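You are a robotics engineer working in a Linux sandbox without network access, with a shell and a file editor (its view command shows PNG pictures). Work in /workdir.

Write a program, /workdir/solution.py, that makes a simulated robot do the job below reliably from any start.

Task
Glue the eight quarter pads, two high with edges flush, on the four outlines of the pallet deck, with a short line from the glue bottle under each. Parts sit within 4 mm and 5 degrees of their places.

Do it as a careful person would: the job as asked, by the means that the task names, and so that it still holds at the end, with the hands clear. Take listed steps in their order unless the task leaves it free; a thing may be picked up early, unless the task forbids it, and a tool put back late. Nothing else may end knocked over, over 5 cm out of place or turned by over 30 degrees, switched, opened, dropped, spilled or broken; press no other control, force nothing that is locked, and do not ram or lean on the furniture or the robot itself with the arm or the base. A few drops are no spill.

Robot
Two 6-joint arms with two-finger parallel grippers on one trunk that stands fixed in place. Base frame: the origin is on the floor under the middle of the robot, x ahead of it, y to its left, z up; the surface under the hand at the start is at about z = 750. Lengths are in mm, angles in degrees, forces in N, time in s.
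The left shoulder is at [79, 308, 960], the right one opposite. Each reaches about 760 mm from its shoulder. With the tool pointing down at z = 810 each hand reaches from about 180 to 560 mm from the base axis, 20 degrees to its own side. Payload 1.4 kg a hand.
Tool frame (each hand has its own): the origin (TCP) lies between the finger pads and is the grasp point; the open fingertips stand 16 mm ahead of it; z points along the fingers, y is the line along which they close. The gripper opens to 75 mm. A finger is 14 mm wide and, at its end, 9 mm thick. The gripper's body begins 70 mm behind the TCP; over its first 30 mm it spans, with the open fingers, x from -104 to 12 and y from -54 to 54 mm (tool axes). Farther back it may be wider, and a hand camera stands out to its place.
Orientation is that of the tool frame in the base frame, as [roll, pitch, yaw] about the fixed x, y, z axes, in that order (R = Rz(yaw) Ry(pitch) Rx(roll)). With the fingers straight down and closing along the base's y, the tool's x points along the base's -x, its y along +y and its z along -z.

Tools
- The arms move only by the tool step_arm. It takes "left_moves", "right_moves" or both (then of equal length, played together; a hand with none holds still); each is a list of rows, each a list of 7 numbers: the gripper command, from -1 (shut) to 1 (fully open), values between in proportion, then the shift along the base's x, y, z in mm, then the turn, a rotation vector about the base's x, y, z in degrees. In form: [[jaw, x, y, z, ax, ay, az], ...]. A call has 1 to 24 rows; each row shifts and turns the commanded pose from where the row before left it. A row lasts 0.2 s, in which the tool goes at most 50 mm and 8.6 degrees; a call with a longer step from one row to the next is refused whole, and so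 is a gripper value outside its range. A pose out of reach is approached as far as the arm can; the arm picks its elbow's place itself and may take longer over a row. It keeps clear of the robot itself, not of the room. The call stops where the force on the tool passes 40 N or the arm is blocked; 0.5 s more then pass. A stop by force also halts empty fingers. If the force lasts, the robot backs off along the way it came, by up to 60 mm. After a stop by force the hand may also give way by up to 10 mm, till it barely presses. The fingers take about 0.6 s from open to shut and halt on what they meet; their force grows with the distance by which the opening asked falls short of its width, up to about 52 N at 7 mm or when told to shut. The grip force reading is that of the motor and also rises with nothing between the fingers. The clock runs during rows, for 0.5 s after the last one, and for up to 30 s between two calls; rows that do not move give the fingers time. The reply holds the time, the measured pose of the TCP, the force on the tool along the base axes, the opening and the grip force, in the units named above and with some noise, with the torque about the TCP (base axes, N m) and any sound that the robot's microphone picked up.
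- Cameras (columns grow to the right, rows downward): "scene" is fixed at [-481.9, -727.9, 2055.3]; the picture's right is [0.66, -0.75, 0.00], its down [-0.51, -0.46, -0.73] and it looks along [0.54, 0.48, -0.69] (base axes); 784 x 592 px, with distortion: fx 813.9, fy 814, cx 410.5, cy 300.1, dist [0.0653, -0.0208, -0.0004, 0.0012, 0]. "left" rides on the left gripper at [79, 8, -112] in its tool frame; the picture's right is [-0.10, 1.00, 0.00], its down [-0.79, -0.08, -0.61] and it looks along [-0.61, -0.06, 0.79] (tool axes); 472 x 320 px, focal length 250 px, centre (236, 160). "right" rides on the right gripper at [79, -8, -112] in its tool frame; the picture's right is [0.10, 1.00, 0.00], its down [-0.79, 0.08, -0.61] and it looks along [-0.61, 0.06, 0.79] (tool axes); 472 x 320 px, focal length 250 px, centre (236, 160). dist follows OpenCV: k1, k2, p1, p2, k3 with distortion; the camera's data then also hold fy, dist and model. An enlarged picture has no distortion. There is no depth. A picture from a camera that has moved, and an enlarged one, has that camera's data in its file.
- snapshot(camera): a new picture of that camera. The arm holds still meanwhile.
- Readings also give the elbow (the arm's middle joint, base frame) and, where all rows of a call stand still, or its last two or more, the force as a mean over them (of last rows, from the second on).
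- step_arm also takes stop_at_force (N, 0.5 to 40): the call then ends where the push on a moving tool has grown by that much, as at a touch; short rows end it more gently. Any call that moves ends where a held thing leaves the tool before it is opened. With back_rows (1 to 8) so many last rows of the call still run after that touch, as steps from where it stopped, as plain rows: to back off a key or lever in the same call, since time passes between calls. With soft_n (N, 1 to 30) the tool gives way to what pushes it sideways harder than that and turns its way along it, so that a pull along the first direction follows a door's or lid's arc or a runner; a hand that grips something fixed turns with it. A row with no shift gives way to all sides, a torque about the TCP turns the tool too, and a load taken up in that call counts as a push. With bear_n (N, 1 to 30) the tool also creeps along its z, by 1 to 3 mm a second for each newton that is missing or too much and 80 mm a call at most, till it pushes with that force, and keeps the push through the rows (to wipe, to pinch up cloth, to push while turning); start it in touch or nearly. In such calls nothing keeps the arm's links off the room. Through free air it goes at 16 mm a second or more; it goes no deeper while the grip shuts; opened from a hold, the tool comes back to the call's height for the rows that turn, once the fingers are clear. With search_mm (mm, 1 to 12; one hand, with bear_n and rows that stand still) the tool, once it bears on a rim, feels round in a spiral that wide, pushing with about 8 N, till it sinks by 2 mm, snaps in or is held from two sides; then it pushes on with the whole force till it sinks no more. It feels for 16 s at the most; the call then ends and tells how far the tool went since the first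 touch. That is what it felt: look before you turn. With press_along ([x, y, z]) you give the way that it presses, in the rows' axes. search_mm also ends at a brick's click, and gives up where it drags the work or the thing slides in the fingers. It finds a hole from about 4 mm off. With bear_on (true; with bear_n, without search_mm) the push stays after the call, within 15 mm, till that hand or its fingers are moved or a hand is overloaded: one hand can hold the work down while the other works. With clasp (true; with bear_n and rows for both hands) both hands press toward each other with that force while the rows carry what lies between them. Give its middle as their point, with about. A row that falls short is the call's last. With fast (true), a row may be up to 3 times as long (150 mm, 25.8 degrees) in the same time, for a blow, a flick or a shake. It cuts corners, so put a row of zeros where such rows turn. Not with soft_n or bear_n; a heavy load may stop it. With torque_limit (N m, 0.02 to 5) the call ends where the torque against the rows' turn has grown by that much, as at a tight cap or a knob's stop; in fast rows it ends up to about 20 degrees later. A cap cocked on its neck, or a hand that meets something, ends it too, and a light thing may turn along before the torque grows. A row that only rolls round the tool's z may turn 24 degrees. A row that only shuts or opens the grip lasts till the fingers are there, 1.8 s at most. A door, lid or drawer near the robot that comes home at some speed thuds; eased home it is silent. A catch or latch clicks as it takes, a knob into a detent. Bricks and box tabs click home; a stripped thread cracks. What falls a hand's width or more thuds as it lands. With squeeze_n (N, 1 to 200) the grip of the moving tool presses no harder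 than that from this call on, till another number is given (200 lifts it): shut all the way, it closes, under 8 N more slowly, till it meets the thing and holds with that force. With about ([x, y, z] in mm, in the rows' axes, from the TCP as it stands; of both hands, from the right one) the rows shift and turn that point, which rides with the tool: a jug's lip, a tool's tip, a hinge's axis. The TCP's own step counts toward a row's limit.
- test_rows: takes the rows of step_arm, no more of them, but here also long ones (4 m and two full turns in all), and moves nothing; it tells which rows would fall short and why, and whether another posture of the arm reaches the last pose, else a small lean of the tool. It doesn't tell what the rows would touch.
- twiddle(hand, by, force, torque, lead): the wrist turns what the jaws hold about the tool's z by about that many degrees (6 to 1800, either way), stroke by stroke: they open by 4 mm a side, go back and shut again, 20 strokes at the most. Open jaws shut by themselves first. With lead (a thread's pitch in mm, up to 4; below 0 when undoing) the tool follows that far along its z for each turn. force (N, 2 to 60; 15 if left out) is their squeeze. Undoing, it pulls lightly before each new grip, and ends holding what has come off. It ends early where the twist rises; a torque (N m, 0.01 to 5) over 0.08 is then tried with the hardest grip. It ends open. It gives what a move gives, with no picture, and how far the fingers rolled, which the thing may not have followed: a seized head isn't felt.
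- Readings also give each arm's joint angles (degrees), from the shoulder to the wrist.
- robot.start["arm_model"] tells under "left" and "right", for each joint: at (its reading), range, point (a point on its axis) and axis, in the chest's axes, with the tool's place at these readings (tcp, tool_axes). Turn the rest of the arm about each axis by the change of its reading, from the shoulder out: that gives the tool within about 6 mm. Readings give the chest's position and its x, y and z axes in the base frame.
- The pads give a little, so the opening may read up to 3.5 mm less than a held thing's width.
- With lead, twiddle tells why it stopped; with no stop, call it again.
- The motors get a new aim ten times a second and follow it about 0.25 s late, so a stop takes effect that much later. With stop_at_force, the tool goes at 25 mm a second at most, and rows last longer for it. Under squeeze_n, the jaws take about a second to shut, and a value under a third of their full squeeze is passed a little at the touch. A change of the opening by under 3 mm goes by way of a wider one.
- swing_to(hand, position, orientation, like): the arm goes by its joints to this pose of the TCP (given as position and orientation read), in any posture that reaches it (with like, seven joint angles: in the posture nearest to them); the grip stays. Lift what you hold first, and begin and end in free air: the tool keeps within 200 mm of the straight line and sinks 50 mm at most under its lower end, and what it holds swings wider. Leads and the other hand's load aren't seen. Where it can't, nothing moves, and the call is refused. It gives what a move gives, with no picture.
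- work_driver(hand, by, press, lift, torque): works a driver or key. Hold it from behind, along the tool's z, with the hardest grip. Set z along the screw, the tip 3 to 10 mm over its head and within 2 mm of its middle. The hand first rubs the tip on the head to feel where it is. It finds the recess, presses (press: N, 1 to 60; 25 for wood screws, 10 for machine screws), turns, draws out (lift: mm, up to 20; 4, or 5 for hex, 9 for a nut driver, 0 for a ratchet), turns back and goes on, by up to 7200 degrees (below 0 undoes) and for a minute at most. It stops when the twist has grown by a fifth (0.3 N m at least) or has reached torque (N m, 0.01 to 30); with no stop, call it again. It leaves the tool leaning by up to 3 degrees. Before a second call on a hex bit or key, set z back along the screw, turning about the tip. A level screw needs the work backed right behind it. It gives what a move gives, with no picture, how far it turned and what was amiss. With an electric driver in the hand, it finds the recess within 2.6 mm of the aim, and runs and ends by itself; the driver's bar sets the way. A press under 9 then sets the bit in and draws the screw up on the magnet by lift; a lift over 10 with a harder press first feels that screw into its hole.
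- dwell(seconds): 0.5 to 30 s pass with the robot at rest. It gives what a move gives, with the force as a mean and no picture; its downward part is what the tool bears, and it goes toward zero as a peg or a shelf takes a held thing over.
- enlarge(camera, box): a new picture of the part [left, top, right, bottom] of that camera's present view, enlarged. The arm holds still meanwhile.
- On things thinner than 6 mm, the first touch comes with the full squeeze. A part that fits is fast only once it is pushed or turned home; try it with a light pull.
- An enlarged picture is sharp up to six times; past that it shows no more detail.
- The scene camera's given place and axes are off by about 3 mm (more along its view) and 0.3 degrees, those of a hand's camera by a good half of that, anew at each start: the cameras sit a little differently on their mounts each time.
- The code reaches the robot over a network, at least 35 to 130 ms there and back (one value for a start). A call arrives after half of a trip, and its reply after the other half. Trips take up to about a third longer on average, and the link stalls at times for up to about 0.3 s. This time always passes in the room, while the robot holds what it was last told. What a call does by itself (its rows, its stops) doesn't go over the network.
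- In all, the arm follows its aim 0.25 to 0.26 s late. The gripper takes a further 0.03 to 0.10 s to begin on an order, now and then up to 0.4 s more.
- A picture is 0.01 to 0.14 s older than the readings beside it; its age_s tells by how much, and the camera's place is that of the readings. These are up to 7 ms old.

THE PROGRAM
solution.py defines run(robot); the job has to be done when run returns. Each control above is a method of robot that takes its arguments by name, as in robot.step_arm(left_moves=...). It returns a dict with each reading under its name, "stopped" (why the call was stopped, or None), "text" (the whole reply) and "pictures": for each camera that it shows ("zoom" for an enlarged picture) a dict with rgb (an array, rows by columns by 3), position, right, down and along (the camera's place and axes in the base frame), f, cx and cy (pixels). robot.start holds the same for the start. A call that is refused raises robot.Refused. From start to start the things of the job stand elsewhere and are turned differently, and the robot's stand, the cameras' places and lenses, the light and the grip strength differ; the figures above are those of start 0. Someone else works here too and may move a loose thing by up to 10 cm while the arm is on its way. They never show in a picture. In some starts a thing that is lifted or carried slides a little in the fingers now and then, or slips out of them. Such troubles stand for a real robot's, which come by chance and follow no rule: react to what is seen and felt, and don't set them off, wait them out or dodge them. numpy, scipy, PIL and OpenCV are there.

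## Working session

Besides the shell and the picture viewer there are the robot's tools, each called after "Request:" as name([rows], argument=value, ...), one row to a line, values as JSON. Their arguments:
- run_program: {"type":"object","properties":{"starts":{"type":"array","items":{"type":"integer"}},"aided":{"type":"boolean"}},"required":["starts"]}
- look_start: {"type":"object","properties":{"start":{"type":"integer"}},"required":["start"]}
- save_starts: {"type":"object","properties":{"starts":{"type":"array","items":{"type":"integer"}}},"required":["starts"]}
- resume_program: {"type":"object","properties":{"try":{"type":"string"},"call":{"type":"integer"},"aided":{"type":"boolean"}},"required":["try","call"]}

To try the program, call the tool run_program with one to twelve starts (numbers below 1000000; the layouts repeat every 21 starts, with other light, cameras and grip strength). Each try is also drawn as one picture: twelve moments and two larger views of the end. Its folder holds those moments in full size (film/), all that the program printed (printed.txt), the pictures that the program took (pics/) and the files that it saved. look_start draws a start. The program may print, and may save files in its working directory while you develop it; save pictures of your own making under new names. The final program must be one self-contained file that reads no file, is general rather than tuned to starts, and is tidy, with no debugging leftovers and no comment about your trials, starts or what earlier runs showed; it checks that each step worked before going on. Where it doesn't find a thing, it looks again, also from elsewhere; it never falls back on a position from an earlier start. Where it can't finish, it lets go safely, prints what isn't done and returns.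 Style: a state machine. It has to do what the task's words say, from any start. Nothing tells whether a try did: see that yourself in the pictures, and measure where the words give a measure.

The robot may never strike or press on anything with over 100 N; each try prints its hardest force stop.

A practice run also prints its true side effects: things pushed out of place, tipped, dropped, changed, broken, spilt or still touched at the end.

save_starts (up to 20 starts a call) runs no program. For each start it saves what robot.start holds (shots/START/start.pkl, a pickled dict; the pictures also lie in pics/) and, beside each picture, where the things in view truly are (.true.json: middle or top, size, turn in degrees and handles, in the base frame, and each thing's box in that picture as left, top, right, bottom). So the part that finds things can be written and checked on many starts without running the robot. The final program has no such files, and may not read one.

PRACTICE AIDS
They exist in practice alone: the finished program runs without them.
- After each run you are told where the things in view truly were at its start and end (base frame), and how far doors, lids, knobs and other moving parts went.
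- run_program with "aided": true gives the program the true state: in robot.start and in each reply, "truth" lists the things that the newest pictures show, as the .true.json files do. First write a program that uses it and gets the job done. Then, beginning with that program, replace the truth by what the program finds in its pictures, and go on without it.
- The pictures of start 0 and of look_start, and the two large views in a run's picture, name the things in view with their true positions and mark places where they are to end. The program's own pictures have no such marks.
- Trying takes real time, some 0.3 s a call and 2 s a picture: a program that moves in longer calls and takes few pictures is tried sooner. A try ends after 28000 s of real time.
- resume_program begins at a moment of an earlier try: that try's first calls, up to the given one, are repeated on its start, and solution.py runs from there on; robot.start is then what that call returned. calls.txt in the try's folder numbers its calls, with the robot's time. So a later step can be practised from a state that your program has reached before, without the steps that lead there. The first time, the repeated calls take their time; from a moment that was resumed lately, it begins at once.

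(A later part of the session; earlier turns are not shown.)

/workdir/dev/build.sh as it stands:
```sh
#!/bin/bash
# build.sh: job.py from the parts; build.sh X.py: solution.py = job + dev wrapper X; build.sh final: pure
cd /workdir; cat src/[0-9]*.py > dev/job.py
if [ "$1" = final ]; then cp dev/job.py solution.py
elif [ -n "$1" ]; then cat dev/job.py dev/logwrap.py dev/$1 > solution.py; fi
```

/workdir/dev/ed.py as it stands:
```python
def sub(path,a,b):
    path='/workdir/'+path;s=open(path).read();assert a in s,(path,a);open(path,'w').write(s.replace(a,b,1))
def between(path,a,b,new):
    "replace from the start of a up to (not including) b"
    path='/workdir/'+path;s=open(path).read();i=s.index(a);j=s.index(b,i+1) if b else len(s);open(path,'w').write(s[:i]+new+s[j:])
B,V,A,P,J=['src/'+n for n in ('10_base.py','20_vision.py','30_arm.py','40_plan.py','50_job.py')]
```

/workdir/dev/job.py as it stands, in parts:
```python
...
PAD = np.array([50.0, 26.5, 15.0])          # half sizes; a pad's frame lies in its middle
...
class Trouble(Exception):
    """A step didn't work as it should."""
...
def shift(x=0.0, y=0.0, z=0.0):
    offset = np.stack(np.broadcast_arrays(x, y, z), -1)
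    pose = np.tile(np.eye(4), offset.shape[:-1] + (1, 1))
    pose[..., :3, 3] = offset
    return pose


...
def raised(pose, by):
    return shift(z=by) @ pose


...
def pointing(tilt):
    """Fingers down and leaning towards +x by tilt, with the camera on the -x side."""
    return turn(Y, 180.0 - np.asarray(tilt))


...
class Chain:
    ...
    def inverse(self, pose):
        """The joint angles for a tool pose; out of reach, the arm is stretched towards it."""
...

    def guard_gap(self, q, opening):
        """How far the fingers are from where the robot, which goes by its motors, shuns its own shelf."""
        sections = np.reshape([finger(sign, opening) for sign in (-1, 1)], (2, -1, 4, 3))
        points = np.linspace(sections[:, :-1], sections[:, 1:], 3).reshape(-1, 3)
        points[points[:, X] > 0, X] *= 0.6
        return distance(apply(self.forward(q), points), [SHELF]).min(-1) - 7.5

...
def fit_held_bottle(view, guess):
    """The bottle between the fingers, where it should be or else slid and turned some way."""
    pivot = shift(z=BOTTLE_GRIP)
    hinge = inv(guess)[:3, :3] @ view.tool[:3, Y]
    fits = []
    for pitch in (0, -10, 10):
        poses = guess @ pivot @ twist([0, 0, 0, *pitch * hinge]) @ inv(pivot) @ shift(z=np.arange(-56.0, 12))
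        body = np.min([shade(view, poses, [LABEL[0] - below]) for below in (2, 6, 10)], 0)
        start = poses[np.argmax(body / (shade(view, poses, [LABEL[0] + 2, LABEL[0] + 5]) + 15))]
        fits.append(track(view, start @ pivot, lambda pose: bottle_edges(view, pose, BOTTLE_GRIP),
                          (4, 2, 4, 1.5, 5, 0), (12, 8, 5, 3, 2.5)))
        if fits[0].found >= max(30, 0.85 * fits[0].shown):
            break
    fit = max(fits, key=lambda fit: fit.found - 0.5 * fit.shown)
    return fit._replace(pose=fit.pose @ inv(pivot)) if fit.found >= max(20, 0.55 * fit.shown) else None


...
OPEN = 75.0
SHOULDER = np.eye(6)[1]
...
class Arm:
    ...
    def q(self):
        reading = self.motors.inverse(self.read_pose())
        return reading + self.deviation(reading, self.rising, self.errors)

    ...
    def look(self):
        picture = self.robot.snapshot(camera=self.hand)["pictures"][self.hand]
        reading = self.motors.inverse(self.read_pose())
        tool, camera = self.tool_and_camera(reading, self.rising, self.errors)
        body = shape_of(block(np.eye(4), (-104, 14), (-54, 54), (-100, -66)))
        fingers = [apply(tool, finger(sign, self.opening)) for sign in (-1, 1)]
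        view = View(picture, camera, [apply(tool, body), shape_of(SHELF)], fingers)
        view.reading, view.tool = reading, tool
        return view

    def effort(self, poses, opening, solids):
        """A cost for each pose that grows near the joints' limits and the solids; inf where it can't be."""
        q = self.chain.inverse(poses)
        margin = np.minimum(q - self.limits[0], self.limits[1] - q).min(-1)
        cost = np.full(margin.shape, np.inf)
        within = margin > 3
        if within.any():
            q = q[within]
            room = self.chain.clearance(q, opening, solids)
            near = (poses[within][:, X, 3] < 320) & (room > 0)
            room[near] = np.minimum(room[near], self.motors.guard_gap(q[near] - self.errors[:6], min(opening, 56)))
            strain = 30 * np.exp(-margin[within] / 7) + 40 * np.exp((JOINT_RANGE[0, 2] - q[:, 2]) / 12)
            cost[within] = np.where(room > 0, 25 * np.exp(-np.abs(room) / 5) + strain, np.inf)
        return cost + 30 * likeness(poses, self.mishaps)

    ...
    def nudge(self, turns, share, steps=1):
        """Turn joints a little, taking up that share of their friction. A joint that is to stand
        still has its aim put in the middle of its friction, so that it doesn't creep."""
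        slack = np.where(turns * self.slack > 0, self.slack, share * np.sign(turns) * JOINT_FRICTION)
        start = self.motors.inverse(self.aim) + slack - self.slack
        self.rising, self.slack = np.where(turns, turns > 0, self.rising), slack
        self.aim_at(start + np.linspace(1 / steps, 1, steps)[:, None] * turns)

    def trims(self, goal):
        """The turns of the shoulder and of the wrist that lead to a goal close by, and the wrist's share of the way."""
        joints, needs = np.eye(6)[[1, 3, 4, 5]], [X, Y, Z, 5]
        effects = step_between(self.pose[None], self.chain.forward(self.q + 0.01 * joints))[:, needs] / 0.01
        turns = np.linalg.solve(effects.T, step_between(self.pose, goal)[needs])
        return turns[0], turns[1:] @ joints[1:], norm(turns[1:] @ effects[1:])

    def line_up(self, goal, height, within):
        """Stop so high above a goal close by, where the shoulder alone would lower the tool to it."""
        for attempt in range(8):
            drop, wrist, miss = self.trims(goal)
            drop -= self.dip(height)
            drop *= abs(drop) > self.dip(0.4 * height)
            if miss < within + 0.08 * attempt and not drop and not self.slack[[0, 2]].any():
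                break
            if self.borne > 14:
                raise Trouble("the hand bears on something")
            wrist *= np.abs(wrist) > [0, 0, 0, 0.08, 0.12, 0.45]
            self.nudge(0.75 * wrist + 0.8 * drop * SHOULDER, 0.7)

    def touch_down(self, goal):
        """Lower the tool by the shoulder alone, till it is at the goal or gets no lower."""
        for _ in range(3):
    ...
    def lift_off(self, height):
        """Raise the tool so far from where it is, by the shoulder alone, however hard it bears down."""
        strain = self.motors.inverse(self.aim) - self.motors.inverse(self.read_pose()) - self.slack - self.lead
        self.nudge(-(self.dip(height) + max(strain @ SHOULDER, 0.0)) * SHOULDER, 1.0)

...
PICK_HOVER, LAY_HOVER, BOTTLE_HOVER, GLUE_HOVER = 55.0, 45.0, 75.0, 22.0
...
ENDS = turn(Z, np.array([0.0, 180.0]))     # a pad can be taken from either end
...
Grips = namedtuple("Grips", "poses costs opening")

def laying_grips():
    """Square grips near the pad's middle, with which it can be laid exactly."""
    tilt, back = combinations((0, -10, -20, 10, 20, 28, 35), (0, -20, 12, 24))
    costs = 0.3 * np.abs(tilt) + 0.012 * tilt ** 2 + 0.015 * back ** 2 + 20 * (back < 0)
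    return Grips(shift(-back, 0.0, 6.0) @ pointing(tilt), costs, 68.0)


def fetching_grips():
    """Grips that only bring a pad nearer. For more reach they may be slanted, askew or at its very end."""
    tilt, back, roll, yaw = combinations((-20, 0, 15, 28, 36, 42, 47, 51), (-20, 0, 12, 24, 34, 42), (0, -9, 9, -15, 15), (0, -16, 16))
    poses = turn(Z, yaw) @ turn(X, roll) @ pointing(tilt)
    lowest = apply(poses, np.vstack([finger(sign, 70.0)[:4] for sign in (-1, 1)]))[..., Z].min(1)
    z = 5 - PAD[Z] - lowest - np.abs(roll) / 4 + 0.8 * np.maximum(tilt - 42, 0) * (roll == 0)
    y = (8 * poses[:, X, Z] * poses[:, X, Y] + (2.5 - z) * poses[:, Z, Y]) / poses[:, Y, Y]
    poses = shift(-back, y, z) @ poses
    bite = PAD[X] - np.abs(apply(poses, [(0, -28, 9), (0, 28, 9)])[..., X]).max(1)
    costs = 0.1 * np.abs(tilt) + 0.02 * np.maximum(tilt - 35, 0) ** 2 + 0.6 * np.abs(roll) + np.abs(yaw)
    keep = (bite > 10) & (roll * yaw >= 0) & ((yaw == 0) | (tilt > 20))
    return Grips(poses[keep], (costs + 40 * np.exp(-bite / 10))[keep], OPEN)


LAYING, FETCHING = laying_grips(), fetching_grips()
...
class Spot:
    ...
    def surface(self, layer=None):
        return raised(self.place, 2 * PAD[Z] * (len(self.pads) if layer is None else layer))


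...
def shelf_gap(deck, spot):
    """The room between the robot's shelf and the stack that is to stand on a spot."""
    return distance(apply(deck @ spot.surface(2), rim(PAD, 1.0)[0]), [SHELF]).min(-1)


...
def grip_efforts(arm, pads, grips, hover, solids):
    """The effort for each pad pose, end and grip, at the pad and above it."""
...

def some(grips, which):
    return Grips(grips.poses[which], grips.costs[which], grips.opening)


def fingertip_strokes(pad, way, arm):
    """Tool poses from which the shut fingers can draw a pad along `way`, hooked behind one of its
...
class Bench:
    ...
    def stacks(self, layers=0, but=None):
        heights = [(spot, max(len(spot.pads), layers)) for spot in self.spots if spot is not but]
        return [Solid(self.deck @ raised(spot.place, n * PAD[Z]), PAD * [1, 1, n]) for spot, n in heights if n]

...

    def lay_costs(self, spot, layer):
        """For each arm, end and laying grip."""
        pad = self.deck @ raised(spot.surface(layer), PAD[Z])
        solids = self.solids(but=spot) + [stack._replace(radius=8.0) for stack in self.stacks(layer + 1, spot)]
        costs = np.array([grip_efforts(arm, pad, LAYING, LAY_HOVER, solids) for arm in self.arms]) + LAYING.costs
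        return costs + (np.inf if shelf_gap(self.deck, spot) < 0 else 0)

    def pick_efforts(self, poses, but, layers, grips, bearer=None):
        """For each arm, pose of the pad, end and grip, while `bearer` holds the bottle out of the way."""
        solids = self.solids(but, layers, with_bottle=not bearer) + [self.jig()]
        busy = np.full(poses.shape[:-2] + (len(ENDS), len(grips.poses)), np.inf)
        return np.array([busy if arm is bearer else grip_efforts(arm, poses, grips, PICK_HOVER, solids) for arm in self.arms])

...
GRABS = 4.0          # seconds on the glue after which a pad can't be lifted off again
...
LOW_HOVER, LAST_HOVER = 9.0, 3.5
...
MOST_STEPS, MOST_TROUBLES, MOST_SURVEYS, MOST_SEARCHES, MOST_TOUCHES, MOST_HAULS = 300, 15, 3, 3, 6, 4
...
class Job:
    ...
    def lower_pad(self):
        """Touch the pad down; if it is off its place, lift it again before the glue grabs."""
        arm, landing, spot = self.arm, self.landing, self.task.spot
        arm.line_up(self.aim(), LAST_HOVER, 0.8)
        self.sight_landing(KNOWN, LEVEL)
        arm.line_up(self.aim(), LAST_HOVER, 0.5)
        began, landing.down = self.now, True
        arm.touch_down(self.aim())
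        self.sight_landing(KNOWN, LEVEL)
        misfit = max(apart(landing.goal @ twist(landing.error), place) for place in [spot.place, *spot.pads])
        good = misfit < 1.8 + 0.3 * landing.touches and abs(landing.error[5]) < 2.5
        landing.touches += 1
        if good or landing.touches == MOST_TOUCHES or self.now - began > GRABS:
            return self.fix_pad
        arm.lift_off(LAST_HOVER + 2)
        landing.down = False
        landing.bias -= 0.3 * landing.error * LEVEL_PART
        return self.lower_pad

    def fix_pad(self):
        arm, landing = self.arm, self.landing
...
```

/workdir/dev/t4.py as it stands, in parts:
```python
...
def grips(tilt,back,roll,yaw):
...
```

```bash
cd /workdir/dev; cat > e.py <<'EOF'
from ed import *
sub(A,'(-104, 14), (-54, 54), (-100, -66)','(-104, 12), (-54, 54), (-100, -67.5)')
sub(V,'if fit.found >= max(20, 0.55 * fit.shown) else None','if fit.found >= max(16, 0.55 * fit.shown) else None')
sub(A,'''            self.nudge(0.75 * wrist + 0.8 * drop * SHOULDER, 0.7)
''','''            self.nudge(0.75 * wrist + 0.8 * drop * SHOULDER, 0.7)
        if self.trims(goal)[2] > 3:
            raise Trouble(f"the {self.hand} hand can't be lined up")
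''')
sub(A,'''    def effort(self, poses, opening, solids):''','''    def guard_gap(self, q, opening):
        return self.motors.guard_gap(q - self.errors[:6], min(opening, 56))

    def effort(self, poses, opening, solids):''')
sub(A,'self.motors.guard_gap(q[near] - self.errors[:6], min(opening, 56))','self.guard_gap(q[near], opening)')
sub(J,'''        landing.touches += 1
        if good or landing.touches == MOST_TOUCHES or self.now - began > GRABS:
            return self.fix_pad
        arm.lift_off(LAST_HOVER + 2)
        landing.down = False
''','''        landing.touches += 1
        aloft = landing.error[Z] > 4
        if not aloft and (good or landing.touches >= MOST_TOUCHES or self.now - began > GRABS):
            return self.fix_pad
        arm.lift_off(LAST_HOVER + 2)
        landing.down = False
        if aloft and landing.touches > 1:
            raise Trouble("the pad doesn't get down")
''')
between(P,'    def lay_costs(','    def pick_efforts','''    def lay_costs(self, spot, layer):
        """For each arm, end and laying grip; inf where that is more over the best than is dared."""
        pad = self.deck @ raised(spot.surface(layer), PAD[Z])
        solids = self.solids(but=spot) + [stack._replace(radius=8.0) for stack in self.stacks(layer + 1, spot)]
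        costs = np.array([grip_efforts(arm, pad, LAYING, LAY_HOVER, solids) for arm in self.arms]) + LAYING.costs
        gaps = [arm.guard_gap(arm.chain.inverse(pad @ ENDS[:, None] @ LAYING.poses), OPEN) for arm in self.arms]
        costs += 60 * np.exp(-np.abs(gaps) / 4) + (np.inf if shelf_gap(self.deck, spot) < 0 else 0)
        return np.where(costs <= costs.min() + 0.7 * self.daring, costs, np.inf)

''')
sub(P,'''    return Grips(shift(-back, 0.0, 6.0) @ pointing(tilt), costs, 68.0)''','''    return some(Grips(shift(-back, 0.0, 6.0) @ pointing(tilt), costs, 68.0), (back >= 0) | (tilt <= 20))''')
sub(P,'''def some(grips, which):
    return Grips(grips.poses[which], grips.costs[which], grips.opening)


''','')
sub(P,'''def laying_grips():''','''def some(grips, which):
    return Grips(grips.poses[which], grips.costs[which], grips.opening)


def laying_grips():''')
sub(P,'''    return Grips(poses[keep], (costs + 40 * np.exp(-bite / 10))[keep], OPEN)''','''    return some(Grips(poses, costs + 40 * np.exp(-bite / 10), OPEN), keep)''')
EOF
PYTHONPATH=. python e.py; grep -n "104" util.py; ./build.sh x_run.py; python lint.py job.py | tail; cat util.py | head -70; cat t_plan.py | head -40; ls ../runs | tail -30
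```

```text
35:    d=VS[i];body=shape_of(block(np.eye(4),(-104,14),(-54,54),(-100,-66)))
unused pad in lay_costs
unused solids in lay_costs
unused solids in pick_efforts
unused busy in pick_efforts
unused layers in next_task
unused promised in next_task
unused spot in preparation
unused globals {'run'}
unknown attrs {'pads', 'USUAL', 'place'}
unused attrs {'__init__'}
import pickle,time,sys,glob,numpy as np,cv2,layouts
sys.path.insert(0,'/workdir/tmp');from mont import mont
import job
from job import *
np.set_printoptions(precision=2,suppress=True,linewidth=170)
def log(run): return sum([pickle.load(open(f,'rb')) for f in sorted(glob.glob(glob.glob(f'/workdir/runs/{run}*')[0]+'/log*.pkl'))],[])
def snaps(L): return [(i,k['camera'],r['pictures'][k['camera']]) for i,(n,k,r) in enumerate(L) if n=='snapshot']
def bgr(p,t=''):
    im=np.clip(p['rgb'] if isinstance(p,dict) else p.rgb,0,255).astype(np.uint8)[...,::-1].copy();cv2.putText(im,str(t),(3,12),0,.45,(0,255,255));return im
def show(ims,cols=3,sc=1):
    m=mont(ims,cols);cv2.imwrite('/workdir/tmp/m.png',cv2.resize(m,None,fx=sc,fy=sc,interpolation=cv2.INTER_AREA))
def dots(im,v,P,c=(0,255,0)):
    for u in v.pixels(P).reshape(-1,2): cv2.circle(im,(int(u[0]*16),int(u[1]*16)),8,c,-1,cv2.LINE_8,4)
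class Fake:
    def __init__(s,L): s.start=L[0][2];s.L=L
    def snapshot(s,camera): return s.L[s.i][2]
def view_at(arm,L,i):
    arm.robot.i=i;arm.reply=[x[2] for x in L[:i] if 'time_s' in x[2]][-1];return arm.look()
def rpose(r,h):
    p=shift(*r[f'{h}_position']);p[:3,:3]=Rotation.from_euler('xyz',r[f'{h}_orientation'],degrees=True).as_matrix();return p
def joints(L,h):
    "per step_arm call of hand h: index, aims per row (joint), reading after"
    c=Chain(1 if h=='left' else -1);aim=rpose(L[0][2],h);out=[]
    for i,(n,k,r) in enumerate(L):
        if n=='step_arm' and f'{h}_moves' in k and 'text' in r:
            A=[]
            m=re.search(r'out of reach.*?row (\d+)',r['text'])
            for row in k[f'{h}_moves'][:int(m[1]) if m else 24]:
                t=twist([0,0,0,*row[4:]])@aim;t[:3,3]=aim[:3,3]+row[1:4];aim=t;A.append(aim)
            out.append((i,c.inverse(np.array(A)),c.inverse(rpose(r,h)),r))
            if r['stopped']: aim=rpose(r,h)
    return out
def views(run): return pickle.load(open(glob.glob(f'/workdir/runs/{run}*/views.pkl')[0],'rb'))
def view_of(L,VS,i):
    d=VS[i];body=shape_of(block(np.eye(4),(-104,14),(-54,54),(-100,-66)))
    v=View(L[i][2]['pictures'][d['hand']],d['camera'],[apply(d['tool'],body),shape_of(SHELF)],[apply(d['tool'],finger(s,d['opening'])) for s in (-1,1)]);v.tool=d['tool'];v.d=d;return v
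def plot(series,t='',w=600,h=120):
    im=np.full((h,w,3),255,np.uint8);lo=min(np.min(s) for s in series);hi=max(np.max(s) for s in series)+1e-6
    for s,c in zip(series,((200,0,0),(0,0,220),(0,150,0))):
        P=np.c_[np.linspace(4,w-4,len(s)),h-5-(np.array(s)-lo)/(hi-lo)*(h-10)].astype(np.int32);cv2.polylines(im,[P],False,c,1)
        for p in P: cv2.circle(im,tuple(map(int,p)),1,c,-1)
    cv2.putText(im,f'{t} {lo:.1f}..{hi:.1f}',(w//2-40,12),0,.42,(0,0,0));im[-1]=0;return im
def states(run): return pickle.load(open(glob.glob(f'/workdir/runs/{run}*/states.pkl')[0],'rb'))
def load_state(blob,robot=None):
    import io
    class U(pickle.Unpickler):
        def persistent_load(s,n): return robot if n=='robot' else getattr(job,n)
    return U(io.BytesIO(blob)).load()
def gname(g):
    y,r,t=Rotation.from_matrix((g@inv(pointing(0)))[:3,:3]).as_euler('ZXY',degrees=True);return f'{-t:z.0f}/{-g[0,3]:z.0f}'+(f'r{r:.0f}' if abs(r)>1 else '')+(f'y{y:.0f}' if abs(y)>1 else '')
def mkview(i,pic,d): return view_of({i:(0,0,{'pictures':{d['hand']:pic}})},{i:d},i)
def pics_by_call(run):
    "call number -> png of an untraced run"
    D=glob.glob(f'/workdir/runs/{run}*')[0]
    calls=[int(l.split()[0]) for l in open(D+'/calls.txt') if l.split()[3]=='snapshot']
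    return dict(zip(calls,[f for f in sorted(glob.glob(D+'/pics/*.png')) if '/000_' not in f]))
def show_calls(run,lo,hi,cols=3,sc=1):
    ims=[]
    for c,f in pics_by_call(run).items():
        if lo<=c<=hi:
            im=cv2.imread(f);cv2.putText(im,str(c),(3,14),0,.5,(0,255,255));ims.append(im)
    show(ims,cols,sc)
from util import *
class RB: start=pickle.load(open('../shots/0/start.pkl','rb'))
def gname(g):
    y,r,t=Rotation.from_matrix((g@inv(pointing(0)))[:3,:3]).as_euler('ZXY',degrees=True);return f'{-t:z.0f}/{-g[0,3]:z.0f}'+(f'r{r:.0f}' if abs(r)>1 else '')+(f'y{y:.0f}' if abs(y)>1 else '')
for s in map(int,sys.argv[1:]) if sys.argv[1:] else range(21):
    D=layouts.deck(s);arms=[a for a in (Arm(RB,'left'),Arm(RB,'right')) if apart(a.chain.stand,D)<670]
    b=Bench(D,arms);b.bottle=D@shift(90,180,-5);b.loose=[Loose(p,100,3) for p in layouts.pads(s)];o=[];t0=time.process_time();wet=[];tm=0
    for it in range(40):
        if not b.openings(): break
        t=time.process_time();f=b.next_task(wet);tm=max(tm,time.process_time()-t);d='!' if b.daring>100 else ''
        if b.bearer and not f: b.bearer.holding=None;o.append('back');continue
        if isinstance(f,Gluing) and not f.strokes: f.arm.holding='bottle';o.append(d+'CLEAR'+f.arm.hand[0]);continue
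        if not f: o.append('STUCK'+str([p.pose[:2,3].round() for p in b.loose]));break
        if isinstance(f,Haul): b.deck=f.goal;o.append(f'HAUL{apart(f.goal,D):.0f} s{b.spots.index(f.spot)} c{f.cost:.0f} x{f.grip[0,3]:.0f} gap{shelf_gap(b.deck,b.spots[2]):.1f}')
        elif isinstance(f,Gluing): wet=[x[0] for x in f.strokes];o.append(f'{d}G{f.arm.hand[0]}{len(wet)}')
        elif isinstance(f,Pull):
            o.append(f'{d}{"P" if f.force else "H"}{f.arm.hand[0]}{f.pad.pose[:2,3].round().astype(int)}{f.length:.0f}mm@{heading(f.way):.0f}t{np.degrees(np.arccos(-f.start[2,2])):.0f}');f.pad.pose=shift(*f.way*f.length)@f.pad.pose
        elif f.spot: o.append(f'{d}{f.arm.hand[0]}{f.cost:.0f}');f.spot.pads.append(f.goal);wet.remove(f.spot);b.loose.remove(f.pad)
        else: o.append(f'{d}F{f.arm.hand[0]}{f.pad.pose[:2,3].round().astype(int)}{gname(f.grip)}');f.pad.pose=f.goal
    print(s,' '.join(o),f'| {tm:.1f} {time.process_time()-t0:.0f}s',flush=True)
050_start1
050_start2
050_start21
050_start25
050_start5
050_start6
051_start5
051_start6
052_start102
052_start103
052_start104
052_start105
052_start106
052_start107
052_start108
052_start109
052_start110
052_start111
052_start112
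052_start113
053_start1008
053_start1010
053_start1011
053_start1012
053_start1015
053_start1017
053_start1018
053_start1019
053_start1025
053_start1026
```

```bash
cd /workdir/dev; sed -i 's/(-104,14),(-54,54),(-100,-66)/(-104,12),(-54,54),(-100,-67.5)/' util.py; export OMP_NUM_THREADS=1 OPENBLAS_NUM_THREADS=1; (timeout 400 python t_plan.py 0 1 2 3 4 5 6 7 8 9 > /tmp/a.txt 2>&1 &  timeout 400 python t_plan.py 10 11 12 13 14 15 16 17 18 19 20 > /tmp/b.txt 2>&1; wait); cat /tmp/a.txt /tmp/b.txt
```

```text
0 Gl4 l26 l40 l0 r9 Fl[634 294]15/0r-15 Pr[ 694 -111]50mm@-140t55 Fr[ 656 -143]36/24 Gl4 l6 l33 l5 r25 | 5.7 12s
1 Gl4 l13 r22 l2 r4 Fl[619 269]0/0r-15 Fr[637 -94]42/24r-15 Gl4 l2 r25 l1 r6 | 1.8 9s
2 Gl4 l24 l21 l1 r8 Fr[614 -50]36/24 Gl4 l5 l37 l11 r14 | 1.6 8s
3 Gl4 l22 l35 l2 r8 Hl[662 191]30mm@140t42 Fl[639 210]28/0r-15 Hr[ 704 -144]50mm@160t60 Gl3 l52 l1 r20 !Fr[ 657 -127]42/24r-15 Gl1 l21 | 14.6 35s
4 Gl4 l13 l13 l36 l1 Fl[646 306]42/0 Hl[640 438]90mm@-120t42 Hl[478 603]65mm@180t49 Gl4 l8 l22 l20 l15 | 12.4 23s
5 Gl4 l5 l19 l3 r17 Fl[616 464]36/12r-15 Hr[687   4]90mm@-140t65 Fr[618 -54]42/24 Gl4 l2 l9 l0 l8 | 7.3 14s
6 Gl4 l9 l7 l1 r8 Fl[599 462]28/0r-15 Fr[ 649 -170]36/-20r-15 Hr[686  -8]90mm@-160t65 Gl3 l2 l0 l4 Fr[601 -39]42/12r-9 Gl1 l10 | 4.2 13s
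7 Gl3 l1 l10 l7 Fl[593 127]42/12 Gl3 l1 l1 l1 HAUL32 s1 c41 x76 gap21.0 Fl[ 48 481]0/-20r9 Gl1 l3 Fl[560 526]15/12r15 Gl1 l2 | 2.2 10s
8 Gr4 l29 r22 l1 r1 Fl[651 114]28/42 Hr[ 676 -210]90mm@-140t49 Gr4 l13 r32 l3 r3 | 5.1 9s
9 Gl3 l1 l5 l4 Gl3 l1 l8 l1 HAUL43 s0 c41 x-76 gap7.4 Fl[493 167]15/0 Gl1 l60 Fl[564 532]28/34 Gl1 l31 | 1.7 6s
10 Gl4 l11 r31 l1 r4 Hl[673 116]30mm@120t49 Fl[658 142]36/12r-15 Hl[656 320]90mm@180t42 Gl4 l15 r41 l1 r6 | 11.4 25s
11 Gl4 l17 r16 l1 r2 Hr[ 687 -168]90mm@180t55 Fr[ 597 -168]36/12r-9 Gl4 l31 r17 l1 r2 | 6.5 13s
12 Gl4 l8 r31 l8 r4 Fl[666  95]47/24r15 Hl[668 345]90mm@-160t42 Hr[ 759 -145]70mm@160t65 Fr[ 693 -121]47/24 Gl4 l19 r35 l1 r7 | 9.1 21s
13 Gl4 l5 r24 l2 r5 Fr[609 -66]36/12r-15 Gl4 l36 l16 l0 r6 | 2.0 8s
14 Gl4 l17 r30 l5 r2 Fl[637 361]28/12r15 Gl4 l16 l41 l2 r21 | 1.6 7s
15 Gl4 l8 l17 l1 l6 Fr[ 489 -144]0/0 Fl[644 388]36/24r-15 Fl[602 599]47/12r-15 Hr[650 -89]90mm@-140t49 Gl3 l2 l2 l7 Fr[ 581 -147]28/12r9 Gl1 l6 | 11.8 25s
16 Gr4 l13 r19 l29 r3 Fl[629 195]-20/-20r-15 Fr[ 643 -226]36/12r-15 Gr4 l14 r19 l1 r4 | 1.8 8s
17 Gl4 l22 l25 l1 r9 CLEARr Pl[729  87]18mm@-120t55 Pl[720  71]18mm@-120t55 Pl[711  56]18mm@-120t55 Pl[702  40]19mm@-140t60 Pl[687  28]19mm@-140t60 Pl[672  15]44mm@-140t60 back Gl2 l3 l12 Fr[639 -13]42/24 Gl1 l5 Fr[ 595 -189]0/0r15 Gl1 l11 | 3.2 20s
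18 Gl4 l9 l15 l1 r9 Fl[654 143]36/34r15 CLEARl Pr[724  -8]18mm@-140t65 Pr[710 -20]33mm@-140t65 Hr[685 -41]90mm@-140t60 Fr[616 -99]36/0r-15 back Gl4 l5 l16 l1 r8 | 2.4 14s
19 Gl4 l5 r42 l3 r4 Fl[603 243]0/0r-15 Hr[ 656 -252]70mm@140t49 Gl4 l12 r29 l1 r6 | 5.0 10s
20 Gl4 l10 l8 l0 r9 Fl[594 214]0/-20r-9 Hr[713 -81]70mm@180t60 Fr[643 -81]42/24 Gl4 l2 l11 l3 r14 | 4.2 10s
```

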